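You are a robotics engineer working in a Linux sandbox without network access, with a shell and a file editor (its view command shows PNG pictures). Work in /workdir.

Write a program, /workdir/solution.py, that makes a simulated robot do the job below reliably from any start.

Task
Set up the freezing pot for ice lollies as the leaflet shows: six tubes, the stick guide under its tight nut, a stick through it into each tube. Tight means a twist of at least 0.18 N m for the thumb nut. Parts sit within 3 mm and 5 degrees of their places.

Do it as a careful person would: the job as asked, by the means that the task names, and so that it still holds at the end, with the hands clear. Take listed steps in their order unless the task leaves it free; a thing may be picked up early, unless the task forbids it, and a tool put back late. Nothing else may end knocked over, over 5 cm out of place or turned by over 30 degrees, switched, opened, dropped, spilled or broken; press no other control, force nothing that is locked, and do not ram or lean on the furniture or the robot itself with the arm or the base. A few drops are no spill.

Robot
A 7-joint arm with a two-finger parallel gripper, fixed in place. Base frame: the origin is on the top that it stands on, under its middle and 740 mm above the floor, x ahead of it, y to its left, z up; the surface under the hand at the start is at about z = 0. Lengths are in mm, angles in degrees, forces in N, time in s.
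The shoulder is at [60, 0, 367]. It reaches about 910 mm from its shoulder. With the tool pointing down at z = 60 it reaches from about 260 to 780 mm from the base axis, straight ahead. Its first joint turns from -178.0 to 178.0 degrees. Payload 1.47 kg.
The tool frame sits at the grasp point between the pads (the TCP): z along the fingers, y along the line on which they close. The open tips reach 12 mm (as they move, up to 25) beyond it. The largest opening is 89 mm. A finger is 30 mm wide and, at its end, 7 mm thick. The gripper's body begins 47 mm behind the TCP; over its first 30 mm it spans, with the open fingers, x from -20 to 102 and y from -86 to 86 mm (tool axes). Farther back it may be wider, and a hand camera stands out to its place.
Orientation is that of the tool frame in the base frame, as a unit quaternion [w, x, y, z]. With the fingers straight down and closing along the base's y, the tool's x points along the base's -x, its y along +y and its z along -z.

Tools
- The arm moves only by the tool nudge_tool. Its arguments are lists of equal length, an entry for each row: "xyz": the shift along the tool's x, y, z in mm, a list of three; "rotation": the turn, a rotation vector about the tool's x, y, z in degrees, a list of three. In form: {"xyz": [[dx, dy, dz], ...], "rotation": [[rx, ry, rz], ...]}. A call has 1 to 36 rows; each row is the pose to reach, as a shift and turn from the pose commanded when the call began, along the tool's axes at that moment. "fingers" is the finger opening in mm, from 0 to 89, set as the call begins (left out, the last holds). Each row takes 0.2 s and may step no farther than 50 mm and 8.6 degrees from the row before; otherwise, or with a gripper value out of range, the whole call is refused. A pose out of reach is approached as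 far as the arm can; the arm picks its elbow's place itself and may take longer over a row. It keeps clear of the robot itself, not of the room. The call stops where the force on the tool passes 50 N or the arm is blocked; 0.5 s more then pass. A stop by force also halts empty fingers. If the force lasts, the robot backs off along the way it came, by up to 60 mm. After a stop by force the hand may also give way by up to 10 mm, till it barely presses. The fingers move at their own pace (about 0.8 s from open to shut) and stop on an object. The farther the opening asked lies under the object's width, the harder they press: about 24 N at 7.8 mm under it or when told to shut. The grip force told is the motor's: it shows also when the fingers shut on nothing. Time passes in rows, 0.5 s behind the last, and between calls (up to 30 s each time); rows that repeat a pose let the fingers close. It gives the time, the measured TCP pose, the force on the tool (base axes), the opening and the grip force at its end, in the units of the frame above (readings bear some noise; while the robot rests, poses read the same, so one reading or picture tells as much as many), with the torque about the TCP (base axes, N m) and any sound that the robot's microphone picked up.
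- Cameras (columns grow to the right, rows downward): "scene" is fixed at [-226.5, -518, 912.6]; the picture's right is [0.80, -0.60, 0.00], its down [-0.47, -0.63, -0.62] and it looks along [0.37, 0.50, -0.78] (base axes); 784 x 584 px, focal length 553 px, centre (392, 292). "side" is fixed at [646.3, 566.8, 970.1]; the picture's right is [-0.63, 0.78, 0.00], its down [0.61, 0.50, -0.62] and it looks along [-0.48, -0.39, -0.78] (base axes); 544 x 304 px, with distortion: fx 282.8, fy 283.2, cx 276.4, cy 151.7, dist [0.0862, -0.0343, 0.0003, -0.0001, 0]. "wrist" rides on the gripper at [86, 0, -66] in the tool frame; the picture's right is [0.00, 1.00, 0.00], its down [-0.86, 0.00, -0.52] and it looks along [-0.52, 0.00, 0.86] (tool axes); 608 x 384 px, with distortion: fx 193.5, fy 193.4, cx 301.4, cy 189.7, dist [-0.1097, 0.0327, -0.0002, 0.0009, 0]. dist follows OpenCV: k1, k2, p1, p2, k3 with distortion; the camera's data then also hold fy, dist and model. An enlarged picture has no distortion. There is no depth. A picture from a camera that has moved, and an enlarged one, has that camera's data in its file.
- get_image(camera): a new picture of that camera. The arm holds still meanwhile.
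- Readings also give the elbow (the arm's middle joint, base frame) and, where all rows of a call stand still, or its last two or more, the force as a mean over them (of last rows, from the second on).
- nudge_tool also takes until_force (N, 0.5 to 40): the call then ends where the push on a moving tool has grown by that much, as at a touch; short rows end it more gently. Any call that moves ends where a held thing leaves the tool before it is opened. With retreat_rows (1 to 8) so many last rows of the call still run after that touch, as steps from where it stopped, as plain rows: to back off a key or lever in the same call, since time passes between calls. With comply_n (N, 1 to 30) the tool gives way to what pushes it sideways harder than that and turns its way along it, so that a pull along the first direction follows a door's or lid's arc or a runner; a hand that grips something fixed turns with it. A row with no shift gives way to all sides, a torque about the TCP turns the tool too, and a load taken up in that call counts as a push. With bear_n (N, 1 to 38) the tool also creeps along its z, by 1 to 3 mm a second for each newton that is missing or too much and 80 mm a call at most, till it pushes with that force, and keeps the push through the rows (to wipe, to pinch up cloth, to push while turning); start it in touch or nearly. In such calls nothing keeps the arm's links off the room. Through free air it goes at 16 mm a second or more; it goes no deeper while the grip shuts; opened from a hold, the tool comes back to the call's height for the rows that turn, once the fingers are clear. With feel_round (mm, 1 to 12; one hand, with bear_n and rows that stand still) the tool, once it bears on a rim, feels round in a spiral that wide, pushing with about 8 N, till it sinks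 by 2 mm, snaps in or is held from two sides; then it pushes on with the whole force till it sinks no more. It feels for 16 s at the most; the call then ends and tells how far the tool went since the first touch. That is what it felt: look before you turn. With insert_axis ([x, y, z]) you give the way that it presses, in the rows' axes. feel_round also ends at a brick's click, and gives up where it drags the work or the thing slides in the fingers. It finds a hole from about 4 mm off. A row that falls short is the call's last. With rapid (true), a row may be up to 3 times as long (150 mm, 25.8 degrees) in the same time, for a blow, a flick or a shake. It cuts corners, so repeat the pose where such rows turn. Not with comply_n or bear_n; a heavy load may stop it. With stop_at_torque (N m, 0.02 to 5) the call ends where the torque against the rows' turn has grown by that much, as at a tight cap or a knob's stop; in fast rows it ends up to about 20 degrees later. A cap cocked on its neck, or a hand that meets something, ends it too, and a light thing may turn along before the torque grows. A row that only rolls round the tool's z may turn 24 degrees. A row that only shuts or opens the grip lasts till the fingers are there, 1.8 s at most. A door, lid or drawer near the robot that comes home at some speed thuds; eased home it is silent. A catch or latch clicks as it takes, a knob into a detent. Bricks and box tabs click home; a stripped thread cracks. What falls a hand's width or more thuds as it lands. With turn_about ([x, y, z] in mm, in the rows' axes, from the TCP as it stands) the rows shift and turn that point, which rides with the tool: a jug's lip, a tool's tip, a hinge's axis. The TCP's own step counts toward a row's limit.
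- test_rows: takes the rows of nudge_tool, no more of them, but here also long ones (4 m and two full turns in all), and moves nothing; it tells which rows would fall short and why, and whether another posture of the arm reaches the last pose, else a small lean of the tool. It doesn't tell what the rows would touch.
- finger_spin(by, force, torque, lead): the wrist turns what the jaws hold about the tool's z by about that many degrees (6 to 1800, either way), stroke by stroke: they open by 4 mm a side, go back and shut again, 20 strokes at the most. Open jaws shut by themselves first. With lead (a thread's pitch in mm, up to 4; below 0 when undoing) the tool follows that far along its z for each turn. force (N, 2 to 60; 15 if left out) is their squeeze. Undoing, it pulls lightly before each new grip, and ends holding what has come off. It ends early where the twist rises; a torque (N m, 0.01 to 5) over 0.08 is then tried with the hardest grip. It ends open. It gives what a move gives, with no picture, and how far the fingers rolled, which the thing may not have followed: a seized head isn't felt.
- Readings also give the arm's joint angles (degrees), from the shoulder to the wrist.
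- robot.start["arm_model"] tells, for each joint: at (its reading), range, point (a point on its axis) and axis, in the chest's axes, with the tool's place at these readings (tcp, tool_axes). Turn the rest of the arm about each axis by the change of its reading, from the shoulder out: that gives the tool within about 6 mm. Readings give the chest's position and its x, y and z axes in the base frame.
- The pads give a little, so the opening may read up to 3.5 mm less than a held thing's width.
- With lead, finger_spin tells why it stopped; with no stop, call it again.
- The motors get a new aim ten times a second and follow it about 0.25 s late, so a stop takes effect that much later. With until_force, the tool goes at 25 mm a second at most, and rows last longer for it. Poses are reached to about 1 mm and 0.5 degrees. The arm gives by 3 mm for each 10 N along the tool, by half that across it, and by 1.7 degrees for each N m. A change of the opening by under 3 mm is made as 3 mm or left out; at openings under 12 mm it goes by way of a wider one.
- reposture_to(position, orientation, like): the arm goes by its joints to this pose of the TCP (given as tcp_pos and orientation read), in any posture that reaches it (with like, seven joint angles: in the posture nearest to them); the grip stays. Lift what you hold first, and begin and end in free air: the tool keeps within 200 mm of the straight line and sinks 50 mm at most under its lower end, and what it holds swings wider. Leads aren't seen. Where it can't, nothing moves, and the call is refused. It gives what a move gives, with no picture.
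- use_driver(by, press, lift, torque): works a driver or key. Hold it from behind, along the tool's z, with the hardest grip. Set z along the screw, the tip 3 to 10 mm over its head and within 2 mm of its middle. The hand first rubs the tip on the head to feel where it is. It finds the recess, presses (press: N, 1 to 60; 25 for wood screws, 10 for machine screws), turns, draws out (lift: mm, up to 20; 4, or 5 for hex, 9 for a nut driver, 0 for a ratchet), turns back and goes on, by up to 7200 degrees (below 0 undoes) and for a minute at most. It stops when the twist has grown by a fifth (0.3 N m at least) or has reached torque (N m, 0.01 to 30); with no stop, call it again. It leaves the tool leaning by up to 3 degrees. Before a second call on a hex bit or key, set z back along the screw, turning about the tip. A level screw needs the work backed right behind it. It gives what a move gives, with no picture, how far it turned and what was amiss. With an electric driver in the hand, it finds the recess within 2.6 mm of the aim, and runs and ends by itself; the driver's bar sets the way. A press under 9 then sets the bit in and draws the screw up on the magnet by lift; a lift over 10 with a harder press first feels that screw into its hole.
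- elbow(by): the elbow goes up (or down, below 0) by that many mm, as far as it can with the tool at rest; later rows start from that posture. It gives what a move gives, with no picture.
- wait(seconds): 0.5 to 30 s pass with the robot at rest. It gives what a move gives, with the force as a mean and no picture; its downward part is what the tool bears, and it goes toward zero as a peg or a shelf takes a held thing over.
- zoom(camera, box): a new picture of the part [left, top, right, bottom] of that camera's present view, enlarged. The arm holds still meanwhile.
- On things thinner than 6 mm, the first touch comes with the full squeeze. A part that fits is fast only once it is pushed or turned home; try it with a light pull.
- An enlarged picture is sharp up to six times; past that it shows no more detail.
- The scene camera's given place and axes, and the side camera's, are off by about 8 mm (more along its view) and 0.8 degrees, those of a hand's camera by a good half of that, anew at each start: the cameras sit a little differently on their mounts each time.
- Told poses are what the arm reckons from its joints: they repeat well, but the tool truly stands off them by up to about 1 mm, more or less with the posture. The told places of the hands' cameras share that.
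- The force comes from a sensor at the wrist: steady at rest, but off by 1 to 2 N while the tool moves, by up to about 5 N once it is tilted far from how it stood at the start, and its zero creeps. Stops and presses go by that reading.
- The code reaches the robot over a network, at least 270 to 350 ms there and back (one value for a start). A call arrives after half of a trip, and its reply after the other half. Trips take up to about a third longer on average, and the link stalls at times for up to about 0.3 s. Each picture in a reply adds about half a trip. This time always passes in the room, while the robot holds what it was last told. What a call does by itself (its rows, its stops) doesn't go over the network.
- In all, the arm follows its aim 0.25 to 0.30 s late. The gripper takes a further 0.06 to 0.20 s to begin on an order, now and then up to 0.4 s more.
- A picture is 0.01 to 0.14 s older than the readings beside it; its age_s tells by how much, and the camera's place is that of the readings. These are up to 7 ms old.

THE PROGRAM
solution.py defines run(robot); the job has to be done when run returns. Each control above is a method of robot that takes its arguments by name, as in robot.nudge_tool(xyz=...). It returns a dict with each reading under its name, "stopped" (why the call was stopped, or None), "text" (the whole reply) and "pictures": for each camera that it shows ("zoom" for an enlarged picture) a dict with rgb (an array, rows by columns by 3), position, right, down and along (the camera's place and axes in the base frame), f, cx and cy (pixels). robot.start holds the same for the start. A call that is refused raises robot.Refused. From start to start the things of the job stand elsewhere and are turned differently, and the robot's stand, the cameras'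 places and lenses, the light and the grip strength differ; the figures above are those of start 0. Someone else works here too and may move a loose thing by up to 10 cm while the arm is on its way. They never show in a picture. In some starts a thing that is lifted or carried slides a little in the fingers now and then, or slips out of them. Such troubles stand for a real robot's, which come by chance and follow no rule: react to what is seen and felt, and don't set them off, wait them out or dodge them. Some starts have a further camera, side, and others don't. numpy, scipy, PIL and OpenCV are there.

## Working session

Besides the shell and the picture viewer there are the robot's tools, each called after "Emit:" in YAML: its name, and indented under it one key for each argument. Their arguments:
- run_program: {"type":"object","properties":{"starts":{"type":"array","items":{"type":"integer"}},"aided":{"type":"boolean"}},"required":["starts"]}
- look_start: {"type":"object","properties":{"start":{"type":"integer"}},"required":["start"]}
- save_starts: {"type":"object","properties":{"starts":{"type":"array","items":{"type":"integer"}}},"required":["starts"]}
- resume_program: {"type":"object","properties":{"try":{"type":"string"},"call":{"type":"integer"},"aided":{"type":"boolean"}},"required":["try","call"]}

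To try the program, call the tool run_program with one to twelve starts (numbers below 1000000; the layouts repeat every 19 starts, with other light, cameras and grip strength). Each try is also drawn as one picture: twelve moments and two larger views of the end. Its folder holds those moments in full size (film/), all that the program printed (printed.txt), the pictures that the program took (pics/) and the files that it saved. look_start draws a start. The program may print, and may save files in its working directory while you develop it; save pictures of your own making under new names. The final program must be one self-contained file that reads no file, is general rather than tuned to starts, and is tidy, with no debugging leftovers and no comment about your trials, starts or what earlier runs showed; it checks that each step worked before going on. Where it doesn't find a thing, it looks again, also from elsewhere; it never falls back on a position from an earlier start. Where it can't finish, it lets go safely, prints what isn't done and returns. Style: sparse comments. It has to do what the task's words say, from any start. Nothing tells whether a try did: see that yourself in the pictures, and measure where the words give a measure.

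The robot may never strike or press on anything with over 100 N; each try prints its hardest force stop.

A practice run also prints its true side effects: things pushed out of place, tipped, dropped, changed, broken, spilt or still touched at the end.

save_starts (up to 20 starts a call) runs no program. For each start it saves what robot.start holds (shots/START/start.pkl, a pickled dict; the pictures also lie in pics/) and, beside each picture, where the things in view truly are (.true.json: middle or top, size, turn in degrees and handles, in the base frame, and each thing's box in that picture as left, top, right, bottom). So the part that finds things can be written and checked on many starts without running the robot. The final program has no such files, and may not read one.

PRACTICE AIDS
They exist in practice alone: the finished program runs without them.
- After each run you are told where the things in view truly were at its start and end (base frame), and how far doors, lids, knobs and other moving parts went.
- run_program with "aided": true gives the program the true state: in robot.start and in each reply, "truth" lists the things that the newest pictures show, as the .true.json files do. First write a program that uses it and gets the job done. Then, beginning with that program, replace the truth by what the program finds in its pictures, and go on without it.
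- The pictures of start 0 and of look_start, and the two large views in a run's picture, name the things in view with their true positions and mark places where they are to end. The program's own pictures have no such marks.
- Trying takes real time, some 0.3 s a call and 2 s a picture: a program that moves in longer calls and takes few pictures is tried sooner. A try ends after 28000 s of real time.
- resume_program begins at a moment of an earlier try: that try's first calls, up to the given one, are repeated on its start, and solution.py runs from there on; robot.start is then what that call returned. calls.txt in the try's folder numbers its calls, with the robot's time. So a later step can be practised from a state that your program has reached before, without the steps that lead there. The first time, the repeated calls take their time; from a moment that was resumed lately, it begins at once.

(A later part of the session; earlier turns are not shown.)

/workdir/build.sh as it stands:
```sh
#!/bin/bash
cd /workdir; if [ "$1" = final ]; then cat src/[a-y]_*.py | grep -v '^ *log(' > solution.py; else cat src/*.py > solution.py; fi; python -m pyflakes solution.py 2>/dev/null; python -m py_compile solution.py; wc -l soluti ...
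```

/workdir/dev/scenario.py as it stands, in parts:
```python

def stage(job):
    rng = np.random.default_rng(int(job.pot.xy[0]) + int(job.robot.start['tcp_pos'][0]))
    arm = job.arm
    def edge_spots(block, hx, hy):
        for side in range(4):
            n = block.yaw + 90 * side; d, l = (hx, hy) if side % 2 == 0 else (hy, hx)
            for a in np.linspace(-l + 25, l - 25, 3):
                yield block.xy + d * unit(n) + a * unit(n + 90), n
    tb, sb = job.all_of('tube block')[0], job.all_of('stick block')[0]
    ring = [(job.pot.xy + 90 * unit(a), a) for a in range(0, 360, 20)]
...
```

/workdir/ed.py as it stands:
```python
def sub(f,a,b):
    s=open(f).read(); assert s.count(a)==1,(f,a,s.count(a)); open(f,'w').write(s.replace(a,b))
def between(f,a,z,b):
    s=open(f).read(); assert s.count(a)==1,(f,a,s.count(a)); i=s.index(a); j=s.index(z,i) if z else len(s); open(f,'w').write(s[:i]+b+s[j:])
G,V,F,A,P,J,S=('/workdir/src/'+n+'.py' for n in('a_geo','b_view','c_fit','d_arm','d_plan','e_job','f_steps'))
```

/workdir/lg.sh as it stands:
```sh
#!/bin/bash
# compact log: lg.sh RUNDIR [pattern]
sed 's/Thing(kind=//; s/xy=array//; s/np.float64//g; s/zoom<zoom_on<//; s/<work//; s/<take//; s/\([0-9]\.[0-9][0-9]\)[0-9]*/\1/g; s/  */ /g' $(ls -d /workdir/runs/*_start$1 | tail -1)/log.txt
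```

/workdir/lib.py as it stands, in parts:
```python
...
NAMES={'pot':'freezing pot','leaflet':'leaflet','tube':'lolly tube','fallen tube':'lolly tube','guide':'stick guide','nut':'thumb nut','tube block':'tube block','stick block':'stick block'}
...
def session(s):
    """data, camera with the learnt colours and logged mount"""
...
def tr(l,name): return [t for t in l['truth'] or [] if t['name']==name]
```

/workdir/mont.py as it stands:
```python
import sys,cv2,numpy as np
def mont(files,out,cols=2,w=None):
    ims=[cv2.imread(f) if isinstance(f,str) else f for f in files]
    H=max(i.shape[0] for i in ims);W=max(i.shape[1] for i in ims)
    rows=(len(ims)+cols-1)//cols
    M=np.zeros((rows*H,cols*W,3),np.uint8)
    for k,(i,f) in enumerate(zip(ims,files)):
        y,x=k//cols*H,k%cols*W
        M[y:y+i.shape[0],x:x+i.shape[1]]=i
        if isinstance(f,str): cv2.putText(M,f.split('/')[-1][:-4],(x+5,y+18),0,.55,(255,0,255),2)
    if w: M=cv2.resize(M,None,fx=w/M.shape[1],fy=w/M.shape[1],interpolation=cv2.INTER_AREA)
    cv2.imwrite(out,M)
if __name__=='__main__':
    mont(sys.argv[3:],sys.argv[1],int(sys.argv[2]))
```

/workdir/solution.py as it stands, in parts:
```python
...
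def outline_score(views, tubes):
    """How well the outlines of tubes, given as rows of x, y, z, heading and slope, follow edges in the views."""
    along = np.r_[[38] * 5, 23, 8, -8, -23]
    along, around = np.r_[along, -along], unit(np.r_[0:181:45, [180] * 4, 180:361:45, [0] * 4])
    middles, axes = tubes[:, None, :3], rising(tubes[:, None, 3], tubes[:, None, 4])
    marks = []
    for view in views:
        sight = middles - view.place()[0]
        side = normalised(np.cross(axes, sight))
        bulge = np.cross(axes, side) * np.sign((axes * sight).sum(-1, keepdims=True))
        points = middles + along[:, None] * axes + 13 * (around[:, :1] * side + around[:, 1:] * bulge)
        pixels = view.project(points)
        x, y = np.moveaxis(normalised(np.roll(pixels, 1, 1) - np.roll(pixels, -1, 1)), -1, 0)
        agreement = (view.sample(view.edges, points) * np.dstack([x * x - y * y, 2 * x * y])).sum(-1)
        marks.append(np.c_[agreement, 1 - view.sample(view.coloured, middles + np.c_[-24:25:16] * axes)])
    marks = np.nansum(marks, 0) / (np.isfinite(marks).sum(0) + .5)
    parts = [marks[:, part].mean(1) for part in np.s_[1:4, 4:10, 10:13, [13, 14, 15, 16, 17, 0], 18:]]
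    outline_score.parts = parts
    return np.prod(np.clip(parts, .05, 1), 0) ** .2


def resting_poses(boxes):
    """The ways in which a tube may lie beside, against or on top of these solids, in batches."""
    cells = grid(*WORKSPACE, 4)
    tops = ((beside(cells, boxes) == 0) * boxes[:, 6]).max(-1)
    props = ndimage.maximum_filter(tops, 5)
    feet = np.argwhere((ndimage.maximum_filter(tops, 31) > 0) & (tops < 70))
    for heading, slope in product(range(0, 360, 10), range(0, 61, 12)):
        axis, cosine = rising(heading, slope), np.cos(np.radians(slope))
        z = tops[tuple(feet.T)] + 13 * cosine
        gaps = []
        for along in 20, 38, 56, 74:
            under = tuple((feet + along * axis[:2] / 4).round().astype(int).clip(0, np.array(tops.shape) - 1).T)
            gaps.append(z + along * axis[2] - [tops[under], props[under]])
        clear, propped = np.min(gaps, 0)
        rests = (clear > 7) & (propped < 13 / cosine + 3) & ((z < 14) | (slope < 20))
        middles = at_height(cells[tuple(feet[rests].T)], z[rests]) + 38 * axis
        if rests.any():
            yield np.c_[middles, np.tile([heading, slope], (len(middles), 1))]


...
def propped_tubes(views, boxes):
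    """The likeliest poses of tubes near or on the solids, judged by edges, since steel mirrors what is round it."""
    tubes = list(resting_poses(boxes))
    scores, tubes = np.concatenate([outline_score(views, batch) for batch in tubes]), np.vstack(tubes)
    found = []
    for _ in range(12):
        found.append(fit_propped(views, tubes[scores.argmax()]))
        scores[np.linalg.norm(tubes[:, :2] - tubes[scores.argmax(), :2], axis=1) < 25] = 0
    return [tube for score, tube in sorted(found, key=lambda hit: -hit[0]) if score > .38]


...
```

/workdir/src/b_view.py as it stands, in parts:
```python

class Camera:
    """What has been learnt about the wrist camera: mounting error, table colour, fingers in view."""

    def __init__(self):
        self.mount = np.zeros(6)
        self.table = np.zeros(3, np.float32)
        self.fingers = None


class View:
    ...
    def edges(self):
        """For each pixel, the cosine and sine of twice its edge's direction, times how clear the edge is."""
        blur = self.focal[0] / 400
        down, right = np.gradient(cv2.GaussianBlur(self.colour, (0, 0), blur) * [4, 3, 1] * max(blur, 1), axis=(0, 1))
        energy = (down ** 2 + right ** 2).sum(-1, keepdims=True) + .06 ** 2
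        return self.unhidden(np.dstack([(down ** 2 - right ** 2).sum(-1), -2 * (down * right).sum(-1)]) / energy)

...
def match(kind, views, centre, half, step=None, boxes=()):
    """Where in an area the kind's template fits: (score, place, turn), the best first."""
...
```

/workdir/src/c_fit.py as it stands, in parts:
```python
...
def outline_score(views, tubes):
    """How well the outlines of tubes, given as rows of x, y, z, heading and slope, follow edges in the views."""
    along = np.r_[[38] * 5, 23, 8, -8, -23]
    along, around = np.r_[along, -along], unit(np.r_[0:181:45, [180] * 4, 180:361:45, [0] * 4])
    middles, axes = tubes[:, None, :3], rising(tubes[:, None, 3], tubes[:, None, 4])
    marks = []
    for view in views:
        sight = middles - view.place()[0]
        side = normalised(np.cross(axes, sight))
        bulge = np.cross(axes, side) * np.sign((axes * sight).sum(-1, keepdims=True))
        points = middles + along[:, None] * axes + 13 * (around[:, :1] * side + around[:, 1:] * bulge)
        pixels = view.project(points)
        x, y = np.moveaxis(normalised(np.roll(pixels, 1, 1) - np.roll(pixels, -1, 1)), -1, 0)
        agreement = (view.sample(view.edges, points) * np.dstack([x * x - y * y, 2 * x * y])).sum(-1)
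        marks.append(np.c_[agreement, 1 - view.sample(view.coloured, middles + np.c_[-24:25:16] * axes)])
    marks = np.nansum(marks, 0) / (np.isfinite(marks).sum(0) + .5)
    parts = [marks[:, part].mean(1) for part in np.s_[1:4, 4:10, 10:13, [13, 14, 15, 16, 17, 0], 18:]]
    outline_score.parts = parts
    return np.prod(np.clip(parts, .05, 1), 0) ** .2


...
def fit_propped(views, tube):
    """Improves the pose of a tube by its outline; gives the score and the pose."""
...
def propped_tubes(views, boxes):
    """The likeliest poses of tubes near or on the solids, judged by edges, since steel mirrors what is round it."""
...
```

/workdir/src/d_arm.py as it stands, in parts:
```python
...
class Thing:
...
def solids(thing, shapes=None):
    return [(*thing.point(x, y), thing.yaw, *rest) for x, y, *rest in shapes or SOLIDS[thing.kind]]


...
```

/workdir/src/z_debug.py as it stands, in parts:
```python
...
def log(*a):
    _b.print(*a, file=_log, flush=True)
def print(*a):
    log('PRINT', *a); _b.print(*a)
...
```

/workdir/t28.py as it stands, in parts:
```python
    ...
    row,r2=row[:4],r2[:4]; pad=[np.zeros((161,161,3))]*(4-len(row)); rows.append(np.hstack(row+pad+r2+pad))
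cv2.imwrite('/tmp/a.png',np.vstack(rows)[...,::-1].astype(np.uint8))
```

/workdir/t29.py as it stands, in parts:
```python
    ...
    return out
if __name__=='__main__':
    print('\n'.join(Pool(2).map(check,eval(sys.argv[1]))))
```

Emit:
run_program:
  starts: [107,111]
  aided: true

```text
start 107: the program ran to its end; ended at 1498 s after 734 calls; force stops 0; side effects: none; picture: runs/023_start107/film.png
truly, at the start (base frame, mm): freezing pot middle [422.0, 37.0, 56.0], turned -92.0 degrees; lolly tube middle [401.0, 398.0, 38.0], turned -168.0 degrees; lolly tube middle [394.0, 171.0, 38.0], turned 141.0 degrees; lolly tube middle [461.0, 219.0, 38.0], turned -145.0 degrees; lolly tube middle [228.0, 43.0, 38.0], turned -28.0 degrees; lolly tube middle [208.0, 194.0, 38.0], turned -27.0 degrees; lolly tube middle [136.0, 438.0, 38.0], turned -29.0 degrees; stick guide middle [337.0, -191.0, 6.0], turned 135.0 degrees; bamboo stick middle [204.0, -320.0, 68.0], turned -113.0 degrees; bamboo stick middle [187.0, -361.0, 68.0], turned -113.0 degrees; bamboo stick middle [246.0, -338.0, 68.0], turned -113.0 degrees; bamboo stick middle [228.0, -378.0, 68.0], turned -113.0 degrees; bamboo stick middle [287.0, -355.0, 68.0], turned -113.0 degrees; bamboo stick middle [270.0, -396.0, 68.0], turned -113.0 degrees; thumb nut middle [13.0, 290.0, 7.0], turned 162.0 degrees; leaflet middle [666.0, 85.0, 133.0], turned -89.0 degrees
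truly, at the end (base frame, mm): freezing pot middle [422.0, 37.0, 56.0], turned -92.0 degrees; lolly tube middle [470.0, 6.0, 46.0], turned 139.0 degrees; lolly tube middle [373.0, 11.0, 46.0], turned 127.0 degrees; lolly tube middle [420.0, -19.0, 46.0], turned 123.0 degrees; lolly tube middle [375.0, 67.0, 46.0], turned -32.0 degrees; lolly tube middle [208.0, 297.0, 34.0], turned 101.0 degrees; lolly tube middle [425.0, 93.0, 46.0], turned 154.0 degrees; stick guide middle [337.0, -191.0, 6.0], turned 135.0 degrees; bamboo stick middle [204.0, -320.0, 68.0], turned -113.0 degrees; bamboo stick middle [187.0, -361.0, 68.0], turned -113.0 degrees; bamboo stick middle [246.0, -338.0, 68.0], turned -113.0 degrees; bamboo stick middle [228.0, -378.0, 68.0], turned -113.0 degrees; bamboo stick middle [287.0, -355.0, 68.0], turned -113.0 degrees; bamboo stick middle [270.0, -396.0, 68.0], turned -113.0 degrees; thumb nut middle [13.0, 290.0, 7.0], turned 162.0 degrees; tube block middle [280.0, 360.0, 16.0], turned -90.0 degrees
Trouble: no tube was found that the hand can get at
Trouble: no tube was found that the hand can get at
Trouble: no tube was found that the hand can get at
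Trouble: no tube was found that the hand can get at
Trouble: no tube was found that the hand can get at
Trouble: no tube was found that the hand can get at
tubes {0, 2, 3, 4, 5}

start 111: the program ran to its end; ended at 168 s after 90 calls; force stops 0; side effects: none; picture: runs/023_start111/film.png
truly, at the start (base frame, mm): freezing pot middle [482.0, -74.0, 56.0], turned -142.0 degrees; lolly tube middle [578.0, 417.0, 38.0], turned -49.0 degrees; lolly tube middle [414.0, 159.0, 38.0], turned -171.0 degrees; lolly tube middle [762.0, 73.0, 38.0], turned -51.0 degrees; lolly tube middle [353.0, 8.0, 38.0], turned -21.0 degrees; lolly tube middle [758.0, 202.0, 38.0], turned -15.0 degrees; lolly tube middle [577.0, 164.0, 38.0], turned -61.0 degrees; stick guide middle [309.0, -219.0, 6.0], turned -125.0 degrees; bamboo stick middle [86.0, -170.0, 68.0], turned -157.0 degrees; bamboo stick middle [45.0, -187.0, 68.0], turned -157.0 degrees; bamboo stick middle [103.0, -211.0, 68.0], turned -157.0 degrees; bamboo stick middle [62.0, -228.0, 68.0], turned -157.0 degrees; bamboo stick middle [120.0, -253.0, 68.0], turned -157.0 degrees; bamboo stick middle [80.0, -270.0, 68.0], turned -157.0 degrees; thumb nut middle [302.0, 166.0, 7.0], turned 24.0 degrees; leaflet middle [587.0, -310.0, 133.0], turned -130.0 degrees
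truly, at the end (base frame, mm): freezing pot middle [482.0, -74.0, 56.0], turned -142.0 degrees; lolly tube middle [739.0, 335.0, 35.0], turned -39.0 degrees; lolly tube middle [467.0, 119.0, 13.0], turned -128.0 degrees; lolly tube middle [567.0, 205.0, 13.0], turned -130.0 degrees; lolly tube middle [383.0, 313.0, 38.0], turned 27.0 degrees; lolly tube middle [758.0, 202.0, 38.0], turned -15.0 degrees; lolly tube middle [577.0, 163.0, 38.0], turned -60.0 degrees; stick guide middle [309.0, -219.0, 6.0], turned -125.0 degrees; bamboo stick middle [86.0, -170.0, 68.0], turned -157.0 degrees; bamboo stick middle [45.0, -187.0, 68.0], turned -157.0 degrees; bamboo stick middle [103.0, -211.0, 68.0], turned -157.0 degrees; bamboo stick middle [62.0, -228.0, 68.0], turned -157.0 degrees; bamboo stick middle [120.0, -253.0, 68.0], turned -157.0 degrees; bamboo stick middle [80.0, -270.0, 68.0], turned -157.0 degrees; thumb nut middle [302.0, 166.0, 7.0], turned 24.0 degrees; tube block middle [665.0, 269.0, 16.0], turned -135.0 degrees
CRASH  Trouble(f'a move did not arrive ({stopped or "out of reach"})')
<run_path>.Trouble: a move did not arrive (stopped in row 7: the held thing left the tool; the commanded pose is now the measured one)
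```

```bash
cd /workdir && ./lg.sh 107 | grep -E "^(STAGED|propped|PRINT|insert|ends)|grip<pick<raise" | cut -c1-110 | sed 's/grip<pick<raise_up//; s/F\[.*\] T[^ ]*//' | head -60; OMP_NUM_THREADS=1 python t29.py "(107,1),(107,-2)"
```

```text
STAGED block [182.42 304.02] 356.06
STAGED along [251.79 466.99] -10.79
STAGED onpot [391.65 95.55] 247.28
propped 0.55 [209.04 296.58 35.44 348. 45. ] 4
propped 0.61 [370. 44.59 71. 246. 1. ] 4
propped 0.43 [470.5 35. 56. 87. -3. ] 4
propped 0.45 [448.91 76.5 59. 328. 11. ] 4
propped 0.42 [444.59 -6. 56. 207. -8. ] 4
propped 0.37 [396.89 -4.57 60. 147. -10. ] 4
#235 467s  [364.3,46.6,79.0,-23.9,0.4,-0.0]  w76.0 [8,8,1,162,-1,10,34]
ends {(-86.45): np.float32(2.78), (93.54): np.float32(4.55)}
#258 514s  [113.7,-532.5,32.6,-83.5,-24.8,-0.1]  w25.6 [-82,58,-2,78,2,6
insert tube 4 [372.35 11.24] -0.3 True
insert tube 3 [375.24 66.68] 0.1 True
insert tube 5 [419.44 -18.93] -0.1 True
insert tube 2 [424.56 92.84] -0.2 True
#356 706s  [291.2,495.1,28.8,-3.7,0.0,-0.1]  w25.6 [63,44,2,108,-3,28,7
ends {(138.68): np.float32(4.70), (318.68): np.float32(2.74)}
#379 752s  [500.4,-356.0,31.6,-39.6,-24.9,-0.1]  w25.2 [-39,65,0,65,1,76
insert tube 0 [469.38 6.68] -0.3 True
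PRINT Trouble: no tube was found that the hand can get at
propped 0.54 [208.54 296.58 35.94 352. 46. ] 4
PRINT Trouble: no tube was found that the hand can get at
propped 0.54 [208.54 296.58 35.44 349. 45. ] 4
PRINT Trouble: no tube was found that the hand can get at
propped 0.54 [208.54 297.08 36.44 351. 47. ] 4
PRINT Trouble: no tube was found that the hand can get at
propped 0.55 [208.54 297.08 35.94 351. 46. ] 4
PRINT Trouble: no tube was found that the hand can get at
propped 0.45 [215.21 292.3 28.91 2. 62. ] 4
PRINT Trouble: no tube was found that the hand can get at
PRINT tubes {0, 2, 3, 4, 5}multiprocessing.pool.RemoteTraceback: 
"""
Traceback (most recent call last):
  File "/workdir/t29.py", line 14, in check
    for a,b in F[:len(O)+2]:
        ^^^
ValueError: too many values to unpack (expected 2)
"""

The above exception was the direct cause of the following exception:

Traceback (most recent call last):
  File "/workdir/t29.py", line 19, in <module>
    print('\n'.join(Pool(2).map(check,eval(sys.argv[1]))))
                    ~~~~~~~~~~~^^^^^^^^^^^^^^^^^^^^^^^^^
ValueError: too many values to unpack (expected 2)
```

View /workdir/runs/023_start107/film.png

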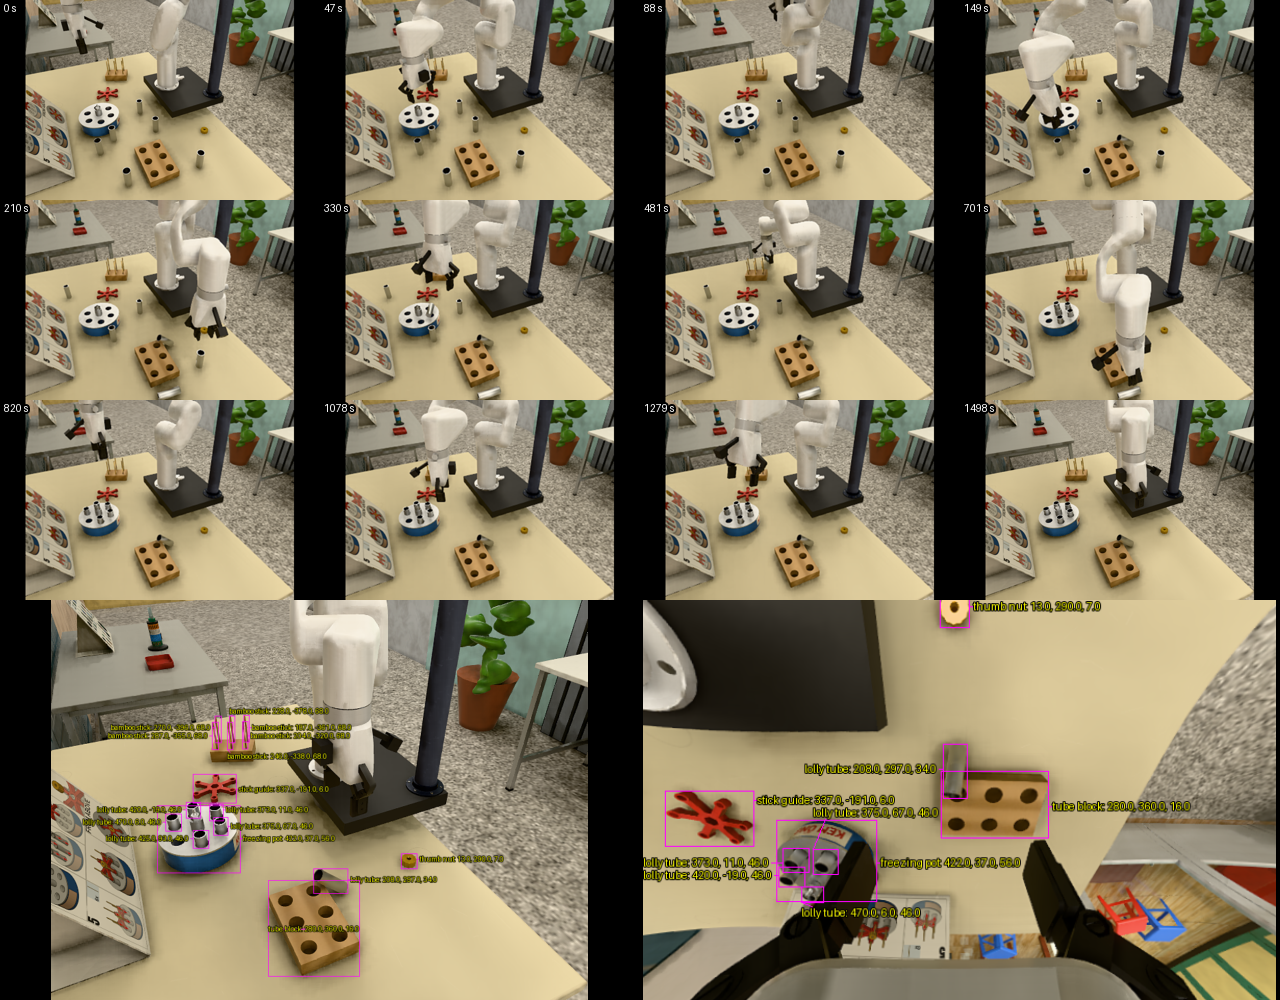

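```bash
cd /workdir && cat > t30.py <<'E'
from lib import *
import re
def cases(s):
    D,cam=session(s); L=D['log']; pics=[]; out=[]
    for l in open(sorted(glob.glob(f'runs/*_start{s}/log.txt'))[-1]):
        m=re.match(r'#\d+ pic(\d+) \S*note_propped',l)
        if m: pics.append(int(m[1]))
        if l.startswith('propped'):
            tube=np.array(l[l.index('[')+1:l.index(']')].split(),float)
            T=[t for i in pics for t in tr(L[i],'lolly tube') if t['tilt']>10 and np.linalg.norm(tube[:3]-t['centre'])<12]
            if len(pics)>1: out.append(([View(L[i]['pic'],cam) for i in pics],tube,T[:1]))
            pics=[]
    return out
if __name__=='__main__':
    rows=[]
    for s in sys.argv[1:]:
      for n,(views,tube,T) in enumerate(cases(int(s))):
        sc,tube=fit_propped(views,tube); outline_score(views,tube[None])
        print('*' if T else ' ',round(sc,2),tube,np.ravel(outline_score.parts).round(2),[t['centre'] for t in T])
        if n<3: rows.append(np.hstack([cv2.resize(v.rgb,(200,200)) for v in views[:4]]+[cv2.resize(np.dstack([128+127*v.edges,255*v.coloured]),(200,200)) for v in views[:3]]))
    cv2.imwrite('/tmp/a.png',np.vstack([np.pad(r,((0,0),(0,1400-r.shape[1]),(0,0))) for r in rows])[...,::-1].astype(np.uint8))
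E
python t30.py 107
```

```text
* 0.55 [209.04 296.58  35.44 348.    45.  ] [0.79 0.4  0.36 0.48 0.89] [[208.0, 297.0, 34.0]]
* 0.61 [370.    45.09  70.5  246.     2.  ] [0.59 0.53 0.55 0.55 0.89] [[371.0, 46.0, 69.0]]
  0.49 [470.   35.5  54.   87.   -6. ] [0.62 0.31 0.55 0.28 0.89] []
  0.45 [448.91  76.5   59.   328.    11.  ] [0.45 0.28 0.61 0.26 0.89] []
  0.44 [444.09  -5.5   54.5  206.   -10.  ] [0.61 0.23 0.5  0.28 0.89] []
  0.38 [397.39  -4.57  60.5  147.    -9.  ] [0.41 0.21 0.47 0.22 0.89] []
* 0.54 [208.54 296.58  35.94 352.    46.  ] [0.79 0.52 0.24 0.52 0.89] [[208.0, 297.0, 34.0]]
* 0.54 [208.54 296.58  35.44 349.    45.  ] [0.81 0.44 0.3  0.49 0.89] [[208.0, 297.0, 34.0]]
* 0.54 [208.54 297.08  36.44 351.    47.  ] [0.84 0.45 0.29 0.48 0.89] [[208.0, 297.0, 34.0]]
* 0.55 [208.54 297.08  35.94 351.    46.  ] [0.82 0.48 0.3  0.48 0.89] [[208.0, 297.0, 34.0]]
* 0.45 [215.21 292.3   28.91   2.    62.  ] [0.75 0.3  0.23 0.39 0.88] [[208.0, 297.0, 34.0]]
```

View /tmp/a.png

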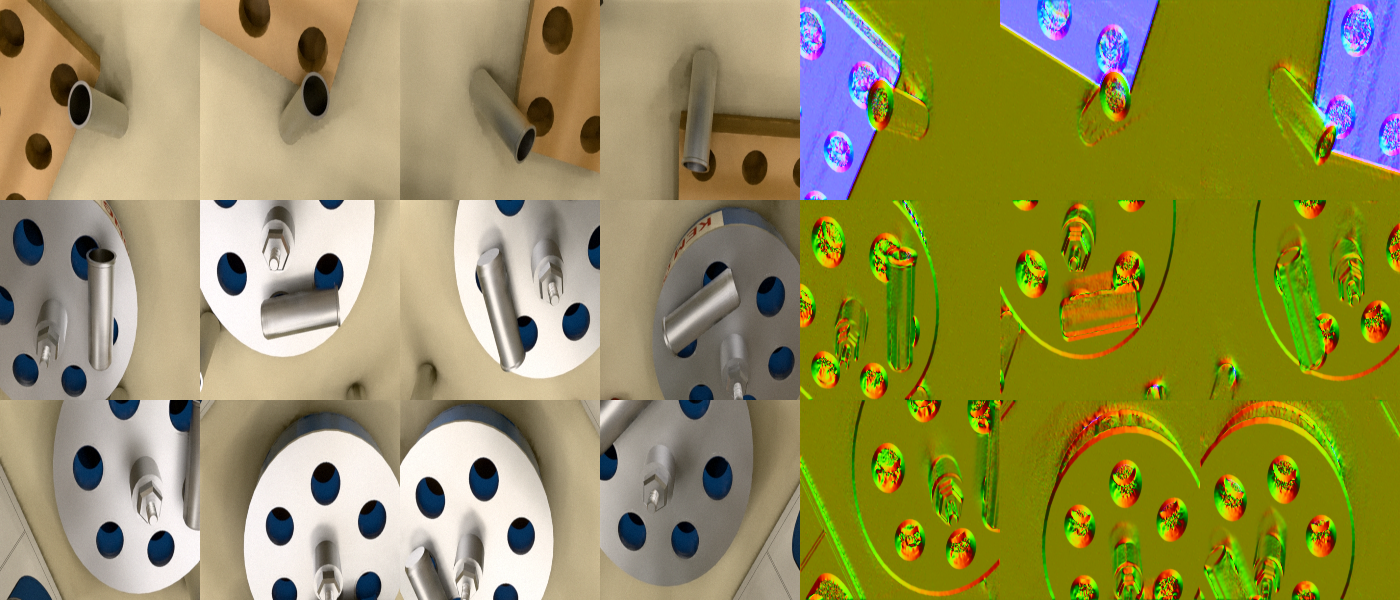

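```bash
cd /workdir && python - <<'E'
from ed import *
sub(V,"+ .06 ** 2","+ FLOOR[0] ** 2")
sub(V,"class Camera:","FLOOR=[.06]\nclass Camera:")
sub(F,"    return np.prod(np.clip(parts, .05, 1), 0) ** .2\n","    return np.prod(np.clip(parts, .05, 1) ** np.c_[[.1, .35, .1, .35, .2]], 0)\n")
E
cat > t31.py <<'E'
from t30 import *
for fl in .06,.03,.015,.008:
    FLOOR[0]=fl
    R=[(fit_propped(v,t)[0],bool(T)) for v,t,T in cases(107)]
    print(fl,'true',[round(float(a),2) for a,b in R if b],'false',[round(float(a),2) for a,b in R if not b])
E
python t31.py
cat > t29.py <<'E'
from mock import *
from multiprocessing import Pool
def check(c):
    s,k,fl=c; FLOOR[0]=fl
    D,cam=session(s); L=D['log']
    idx=[i for i,l in enumerate(L) if l['tag'].startswith('picture<overview')][8*k:8*k+8]
    views=[View(L[i]['pic'],cam,True) for i in idx]
    T={(t['name'],tuple(t['centre'])):t for i in idx for t in L[i]['truth']}.values()
    K={v:k for k,v in NAMES.items()}; K['lolly tube']='tube'
    things=[Thing(K[t['name']],np.array(t['centre'][:2]),t['yaw']) for t in T if t['name'] in K and t['name']!='leaflet' and t['tilt']<10]
    boxes=np.array([b for t in things for b in solids(t)],float)
    t0=time.time(); F=propped_tubes(views,boxes); O=[t for t in T if t['name']=='lolly tube' and t['tilt']>=10]
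    out=f'{s} {k} {fl} {time.time()-t0:.0f}s odd {len(O)}:'
    for b in F[:6]:
        hit=any(np.linalg.norm(b[:3]-t['centre'])<9 for t in O)
        out+=f' {"*" if hit else ""}{outline_score(views,b[None])[0]:.2f}z{b[2]:.0f}'
    return out+f' ({len(F)})'
if __name__=='__main__':
    print('\n'.join(Pool(2).map(check,[(*c,fl) for c in eval(sys.argv[1]) for fl in eval(sys.argv[2])])))
E
OMP_NUM_THREADS=1 python t29.py "(107,1),(107,-2),(119,3),(100,1),(109,1)" ".06,.02"
```

```text
0.06 true [0.52, 0.59, 0.52, 0.53, 0.51, 0.52, 0.4] false [0.38, 0.34, 0.34, 0.3]
0.03 true [0.61, 0.67, 0.63, 0.63, 0.61, 0.63, 0.47] false [0.41, 0.37, 0.36, 0.33]
0.015 true [0.67, 0.7, 0.69, 0.7, 0.67, 0.7, 0.53] false [0.44, 0.4, 0.38, 0.35]
0.008 true [0.7, 0.72, 0.72, 0.73, 0.69, 0.73, 0.55] false [0.48, 0.42, 0.41, 0.37]
107 1 0.06 42s odd 0: 0.41z36 0.39z64 0.38z64 (3)
107 1 0.02 43s odd 0: 0.47z40 0.44z64 0.40z14 0.39z14 0.39z16 (5)
107 -2 0.06 34s odd 1: *0.47z34 (1)
107 -2 0.02 33s odd 1: *0.56z34 0.40z19 0.39z17 0.39z14 0.38z22 0.38z20 (6)
119 3 0.06 32s odd 3: *0.50z37 *0.47z14 (2)
119 3 0.02 33s odd 3: *0.60z36 0.53z21 *0.53z16 0.46z38 0.43z44 0.43z20 (9)
100 1 0.06 36s odd 1: *0.55z19 0.43z41 0.41z37 0.40z64 0.38z18 (5)
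100 1 0.02 39s odd 1: *0.62z15 0.48z40 0.47z33 0.44z18 0.41z34 0.40z46 (8)
109 1 0.06 37s odd 0: 0.39z17 0.38z25 (2)
109 1 0.02 37s odd 0: 0.50z25 0.44z38 0.43z18 0.40z17 0.40z12 0.40z12 (11)
```

```bash
cd /workdir && python - <<'E'
from ed import *
sub(V,"+ FLOOR[0] ** 2","+ .016 ** 2")
sub(V,"FLOOR=[.06]\n","")
between(F,"    parts = [marks","def resting_poses(","""    sides, ends, steel = (np.s_[4:10], [13, 14, 15, 16, 17, 0]), (np.s_[1:4], np.s_[10:13]), [np.s_[18:]]
    return np.prod([marks[:, part].mean(1).clip(.05) ** weight
                    for parts, weight in ((sides, .35), (ends, .1), (steel, .2)) for part in parts], 0)


""")
sub(F,"if score > .38]","if score > .4][:8]")
sub('dev/scenario.py',"    stage(job)\n","    try: stage(job)\n    except Trouble as e: print(e)\n")
E
sed -i 's/; FLOOR\[0\]=fl//' t29.py; sed -i 's/,np.ravel(outline_score.parts).round(2)//' t30.py; python t30.py 107 | cut -c1-8 | tr '\n' ' '
./build.sh; (cat dev/scenario.py; echo "SCENARIO = 'block', 'pot', 'onblock', 'along'") >> solution.py
```

```text
* 0.67 [ * 0.7 [3   0.44 [   0.39 [   0.38 [   0.35 [ * 0.69 [ * 0.69 [ * 0.66 [ * 0.7 [2 * 0.51 [ 1547 solution.py
```

Emit:
run_program:
  starts: [96,108,113]
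  aided: true

```text
start 96: the program ran to its end; ended at 1091 s after 542 calls; force stops 2, the hardest at 128 N; side effects: none; picture: runs/024_start96/film.png
truly, at the start (base frame, mm): freezing pot middle [569.0, -61.0, 56.0], turned 34.0 degrees; lolly tube middle [462.0, -281.0, 38.0], turned -55.0 degrees; lolly tube middle [588.0, -251.0, 38.0], turned 42.0 degrees; lolly tube middle [670.0, -355.0, 38.0], turned 167.0 degrees; lolly tube middle [777.0, -46.0, 38.0], turned 4.0 degrees; lolly tube middle [527.0, -228.0, 38.0], turned 85.0 degrees; lolly tube middle [681.0, -162.0, 38.0], turned 156.0 degrees; stick guide middle [388.0, 27.0, 6.0], turned 130.0 degrees; bamboo stick middle [345.0, 321.0, 68.0], turned 166.0 degrees; bamboo stick middle [303.0, 332.0, 68.0], turned 166.0 degrees; bamboo stick middle [335.0, 277.0, 68.0], turned 166.0 degrees; bamboo stick middle [292.0, 288.0, 68.0], turned 166.0 degrees; bamboo stick middle [324.0, 234.0, 68.0], turned 166.0 degrees; bamboo stick middle [281.0, 244.0, 68.0], turned 166.0 degrees; thumb nut middle [451.0, -156.0, 7.0], turned -172.0 degrees; stick block middle [313.0, 283.0, 19.0], turned 166.0 degrees
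truly, at the end (base frame, mm): freezing pot middle [569.0, -61.0, 56.0], turned 34.0 degrees; lolly tube middle [617.0, -30.0, 46.0], turned -139.0 degrees; lolly tube middle [566.0, -6.0, 46.0], turned -150.0 degrees; lolly tube middle [574.0, -118.0, 46.0], turned 150.0 degrees; lolly tube middle [520.0, -37.0, 46.0], turned -2.0 degrees; lolly tube middle [522.0, -93.0, 46.0], turned 98.0 degrees; lolly tube middle [620.0, -85.0, 46.0], turned 103.0 degrees; stick guide middle [388.0, 27.0, 6.0], turned 130.0 degrees; bamboo stick middle [345.0, 321.0, 68.0], turned 166.0 degrees; bamboo stick middle [303.0, 332.0, 68.0], turned 166.0 degrees; bamboo stick middle [335.0, 277.0, 68.0], turned 166.0 degrees; bamboo stick middle [292.0, 288.0, 68.0], turned 166.0 degrees; bamboo stick middle [324.0, 234.0, 68.0], turned 166.0 degrees; bamboo stick middle [281.0, 244.0, 68.0], turned 166.0 degrees; thumb nut middle [451.0, -156.0, 7.0], turned -172.0 degrees; leaflet middle [245.0, -328.0, 133.0], turned 141.0 degrees
Trouble: a tube is not in its hole
Trouble: the force on the tool passed its limit at 83 N (the readings are from after the stop); the commanded pose is now the measured one
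Trouble: the tube is no longer there
Trouble: no tube was found that the hand can get at
Trouble: the force on the tool passed its limit at 128 N (the readings are from after the stop); the commanded pose is now the measured one
tubes {0, 1, 2, 3, 4, 5}

start 108: the program ran to its end; ended at 546 s after 283 calls; force stops 0; side effects: none; picture: runs/024_start108/film.png
truly, at the start (base frame, mm): freezing pot middle [319.0, 189.0, 56.0], turned 167.0 degrees; lolly tube middle [393.0, 555.0, 38.0], turned -163.0 degrees; lolly tube middle [142.0, 482.0, 38.0], turned -113.0 degrees; lolly tube middle [84.0, 606.0, 38.0], turned 153.0 degrees; lolly tube middle [419.0, 408.0, 38.0], turned -29.0 degrees; lolly tube middle [287.0, 404.0, 38.0], turned 52.0 degrees; lolly tube middle [156.0, 342.0, 38.0], turned 37.0 degrees; stick guide middle [465.0, -43.0, 6.0], turned -116.0 degrees; bamboo stick middle [203.0, -116.0, 68.0], turned -80.0 degrees; bamboo stick middle [210.0, -160.0, 68.0], turned -80.0 degrees; bamboo stick middle [247.0, -109.0, 68.0], turned -80.0 degrees; bamboo stick middle [254.0, -152.0, 68.0], turned -80.0 degrees; bamboo stick middle [291.0, -101.0, 68.0], turned -80.0 degrees; bamboo stick middle [299.0, -144.0, 68.0], turned -80.0 degrees; thumb nut middle [378.0, 630.0, 7.0], turned -144.0 degrees; leaflet middle [581.0, 310.0, 133.0], turned -93.0 degrees
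truly, at the end (base frame, mm): freezing pot middle [319.0, 189.0, 56.0], turned 167.0 degrees; lolly tube middle [372.0, 176.0, 46.0], turned 153.0 degrees; lolly tube middle [303.0, 242.0, 46.0], turned -116.0 degrees; lolly tube middle [358.0, 230.0, 46.0], turned 174.0 degrees; lolly tube middle [334.0, 136.0, 46.0], turned -2.0 degrees; lolly tube middle [280.0, 149.0, 46.0], turned 26.0 degrees; lolly tube middle [264.0, 203.0, 46.0], turned -21.0 degrees; stick guide middle [465.0, -43.0, 6.0], turned -116.0 degrees; bamboo stick middle [203.0, -116.0, 68.0], turned -80.0 degrees; bamboo stick middle [210.0, -160.0, 68.0], turned -80.0 degrees; bamboo stick middle [247.0, -109.0, 68.0], turned -80.0 degrees; bamboo stick middle [254.0, -152.0, 68.0], turned -80.0 degrees; bamboo stick middle [291.0, -101.0, 68.0], turned -80.0 degrees; bamboo stick middle [299.0, -144.0, 68.0], turned -80.0 degrees; thumb nut middle [378.0, 630.0, 7.0], turned -144.0 degrees; stick block middle [251.0, -130.0, 19.0], turned -80.0 degrees
a move did not arrive (stopped in row 5: the held thing left the tool; the commanded pose is now the measured one)
tubes {0, 1, 2, 3, 4, 5}

start 113: the program ran to its end; ended at 525 s after 280 calls; force stops 0; side effects: none; picture: runs/024_start113/film.png
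truly, at the start (base frame, mm): freezing pot middle [402.0, 38.0, 56.0], turned -63.0 degrees; lolly tube middle [546.0, 280.0, 38.0], turned -6.0 degrees; lolly tube middle [617.0, -36.0, 38.0], turned 100.0 degrees; lolly tube middle [384.0, 250.0, 38.0], turned -149.0 degrees; lolly tube middle [563.0, 112.0, 38.0], turned 106.0 degrees; lolly tube middle [536.0, -121.0, 38.0], turned 2.0 degrees; lolly tube middle [460.0, 325.0, 38.0], turned 46.0 degrees; stick guide middle [352.0, -246.0, 6.0], turned 155.0 degrees; bamboo stick middle [192.0, -263.0, 68.0], turned -150.0 degrees; bamboo stick middle [154.0, -285.0, 68.0], turned -150.0 degrees; bamboo stick middle [215.0, -301.0, 68.0], turned -150.0 degrees; bamboo stick middle [177.0, -324.0, 68.0], turned -150.0 degrees; bamboo stick middle [238.0, -340.0, 68.0], turned -150.0 degrees; bamboo stick middle [200.0, -362.0, 68.0], turned -150.0 degrees; thumb nut middle [499.0, -75.0, 7.0], turned -49.0 degrees
truly, at the end (base frame, mm): freezing pot middle [402.0, 38.0, 56.0], turned -63.0 degrees; lolly tube middle [377.0, 87.0, 46.0], turned -75.0 degrees; lolly tube middle [458.0, 35.0, 46.0], turned 111.0 degrees; lolly tube middle [372.0, -9.0, 46.0], turned -152.0 degrees; lolly tube middle [346.0, 41.0, 46.0], turned 104.0 degrees; lolly tube middle [432.0, 85.0, 46.0], turned -16.0 degrees; lolly tube middle [428.0, -12.0, 46.0], turned -26.0 degrees; stick guide middle [352.0, -246.0, 6.0], turned 155.0 degrees; bamboo stick middle [192.0, -263.0, 68.0], turned -150.0 degrees; bamboo stick middle [154.0, -285.0, 68.0], turned -150.0 degrees; bamboo stick middle [215.0, -301.0, 68.0], turned -150.0 degrees; bamboo stick middle [177.0, -324.0, 68.0], turned -150.0 degrees; bamboo stick middle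 [238.0, -340.0, 68.0], turned -150.0 degrees; bamboo stick middle [200.0, -362.0, 68.0], turned -150.0 degrees; thumb nut middle [499.0, -75.0, 7.0], turned -49.0 degrees; stick block middle [196.0, -312.0, 19.0], turned -150.0 degrees
a move did not arrive (stopped in row 5: the held thing left the tool; the commanded pose is now the measured one)
tubes {0, 1, 2, 3, 4, 5}
```

```bash
cd /workdir && ls && ls runs | tail -8 && ./lg.sh 96 | grep -n -B12 "passed its limit" | cut -c1-220
```

```text
__pycache__
base.py
build.sh
cal.pkl
cal.py
cal2.pkl
col.py
collect1.py
dev
ed.py
exp1.py
geo.py
geo2.py
kin.py
lg.sh
lib.py
mock.py
mont.py
pics
runs
shots
show.py
sil.py
sm.sh
solution.py
src
start0
summ.py
t1.py
t10.py
t11.py
t12.py
t13.py
t14.py
t15.py
t16.py
t17.py
t18.py
t19.py
t2.py
t20.py
t21.py
t22.py
t23.py
t24.py
t25.py
t26.py
t27.py
t28.py
t29.py
t3.py
t30.py
t31.py
t4.py
t5.py
t6.py
t7.py
t8.py
t9.py
vis.py
021_start90
022_start109
022_start119
023_start107
023_start111
024_start108
024_start113
024_start96
153-searched -2.1
154-#139 268s grip<let_go<insert<fit_tube [519.0,-36.9,89.6,-7.3,2.3,-0.5] F[-0.3,-0.2,-0.2] T-0.01 w38.5 [-5,24,0,132,-2,22,4] 
155-#140 270s move<let_go<insert<fit_tube [518.6,-37.0,189.7,-7.3,2.3,-0.5] F[-0.3,-0.2,-0.3] T-0.01 w38.5 [-5,9,0,132,-1,37,4] 
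156-#141 271s swing<travel<look_at_pot<fit_tube [515.0,-52.6,221.0,-7.2,0.2,0.2] F[-0.4,-0.1,0.0] T-0.02 w38.5 [-6,6,0,129,0,45,0] 
157-#142 pic30 look_at_pot<fit_tube [('g pot',[569,-61,56],34,0)]
158-pot 'pot', ([569.25, -61.1 ]), yaw=(-25.81), z=0.0, slope=0.0) 1.0 set() {0, 1, 2, 3, 4, 5}
159-PRINT Trouble: a tube is not in its hole
160-#143 274s grip<back_off [515.1,-52.5,219.8,-7.2,-0.0,0.1] F[-0.2,0.0,-0.1] T-0.02 w51.2 [-6,6,0,128,0,45,0] 
161-#144 276s back_off [514.4,-52.4,260.2,-7.2,-0.0,0.1] F[-0.3,-0.1,0.1] T-0.01 w51.2 [-6,2,0,126,0,52,0] 
162-#145 278s grip<overview<survey [514.4,-52.4,260.3,-7.2,-0.0,0.1] F[-0.3,0.0,0.0] T-0.01 w88.8 [-6,2,0,126,0,52,0] 
163-#146 279s swing<travel<overview<survey [514.2,-52.5,350.4,-7.2,0.2,0.1] F[-0.3,-0.4,0.1] T-0.02 w88.8 [-6,-3,0,117,0,66,0] 
164-#147 281s swing<travel<overview<survey [399.0,-337.9,338.6,-45.4,21.1,0.3] F[-0.5,-1.2,-0.6] T0.05 w88.8 [-43,-12,-2,135,0,36,1] 
165:#148 283s swing<travel<overview<survey [168.2,-455.4,348.4,-75.0,40.7,-6.3] F[2.8,5.1,-3.3] T-0.36 w82.5 [-89,-22,13,153,-9,7,11] the force on the tool passed its limit at 83 N (the readings [('stops so far','1,the h
166:PRINT Trouble: the force on the tool passed its limit at 83 N (the readings are from after the stop); the commanded pose is now the measured one
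--
467-insert tube 1 [615.66 -29.45] -0.1 True
468-#413 820s grip<let_go<insert<fit_tube [615.8,-29.7,89.3,-6.7,-0.0,0.0] F[-0.6,-0.2,0.1] T-0.01 w38.5 [-3,37,0,107,0,36,4] [('stops so far','1,the hardest at 83 N')]
469-#414 823s move<let_go<insert<fit_tube [615.6,-28.9,189.5,-6.7,-0.0,0.0] F[-0.3,0.3,0.2] T-0.01 w38.5 [-3,26,0,106,0,48,4] [('stops so far','1,the hardest at 83 N')]
470-#415 824s swing<travel<look_at_pot<fit_tube [514.7,-53.8,219.7,-6.7,-0.0,0.0] F[-0.5,0.1,-0.2] T-0.02 w38.5 [-6,6,-1,129,0,45,0] [('stops so far','1,the hardest at 83 N')]
471-#416 pic92 look_at_pot<fit_tube [('g pot',[569,-61,56],34,0),(' tube',[520,-37,46],-2,0)]
472-pot 'pot', ([569.22, -61. ]), yaw=(-25.97), z=0.0, slope=0.0) 0.87 {1, 2, 3, 4, 5} {0}
473-PRINT Trouble: no tube was found that the hand can get at
474-#417 828s grip<back_off [515.1,-53.6,219.6,-6.7,-0.0,0.0] F[-0.4,0.0,-0.2] T-0.02 w51.5 [-6,6,-1,128,0,45,0] [('stops so far','1,the hardest at 83 N')]
475-#418 829s back_off [515.4,-53.2,259.6,-6.7,-0.0,0.0] F[-0.8,0.1,-0.3] T-0.02 w51.5 [-6,2,-1,126,0,52,0] [('stops so far','1,the hardest at 83 N')]
476-#419 831s grip<overview<survey [515.4,-53.3,259.9,-6.7,-0.0,0.0] F[-0.8,0.2,-0.4] T-0.02 w88.5 [-6,2,-1,126,0,52,0] [('stops so far','1,the hardest at 83 N')]
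477-#420 833s swing<travel<overview<survey [515.6,-53.0,350.1,-6.7,0.1,0.0] F[-0.6,0.0,-0.2] T-0.02 w88.5 [-6,-3,-1,116,0,66,0] [('stops so far','1,the hardest at 83 N')]
478-#421 835s swing<travel<overview<survey [399.9,-338.3,338.6,-44.7,21.2,-0.0] F[-1.2,-1.9,-1.2] T0.1 w88.5 [-43,-12,-2,135,-1,36,0] [('stops so far','1,the hardest at 83 N')]
479:#422 837s swing<travel<overview<survey [185.5,-457.6,346.0,-74.8,37.1,0.4] F[1.2,-1.2,-1.8] T-0.02 w88.5 [-73,-19,-2,150,0,12,0] the force on the tool passed its limit at 128 N (the reading [('stops so far','2,the ha
480:PRINT Trouble: the force on the tool passed its limit at 128 N (the readings are from after the stop); the commanded pose is now the measured one
```

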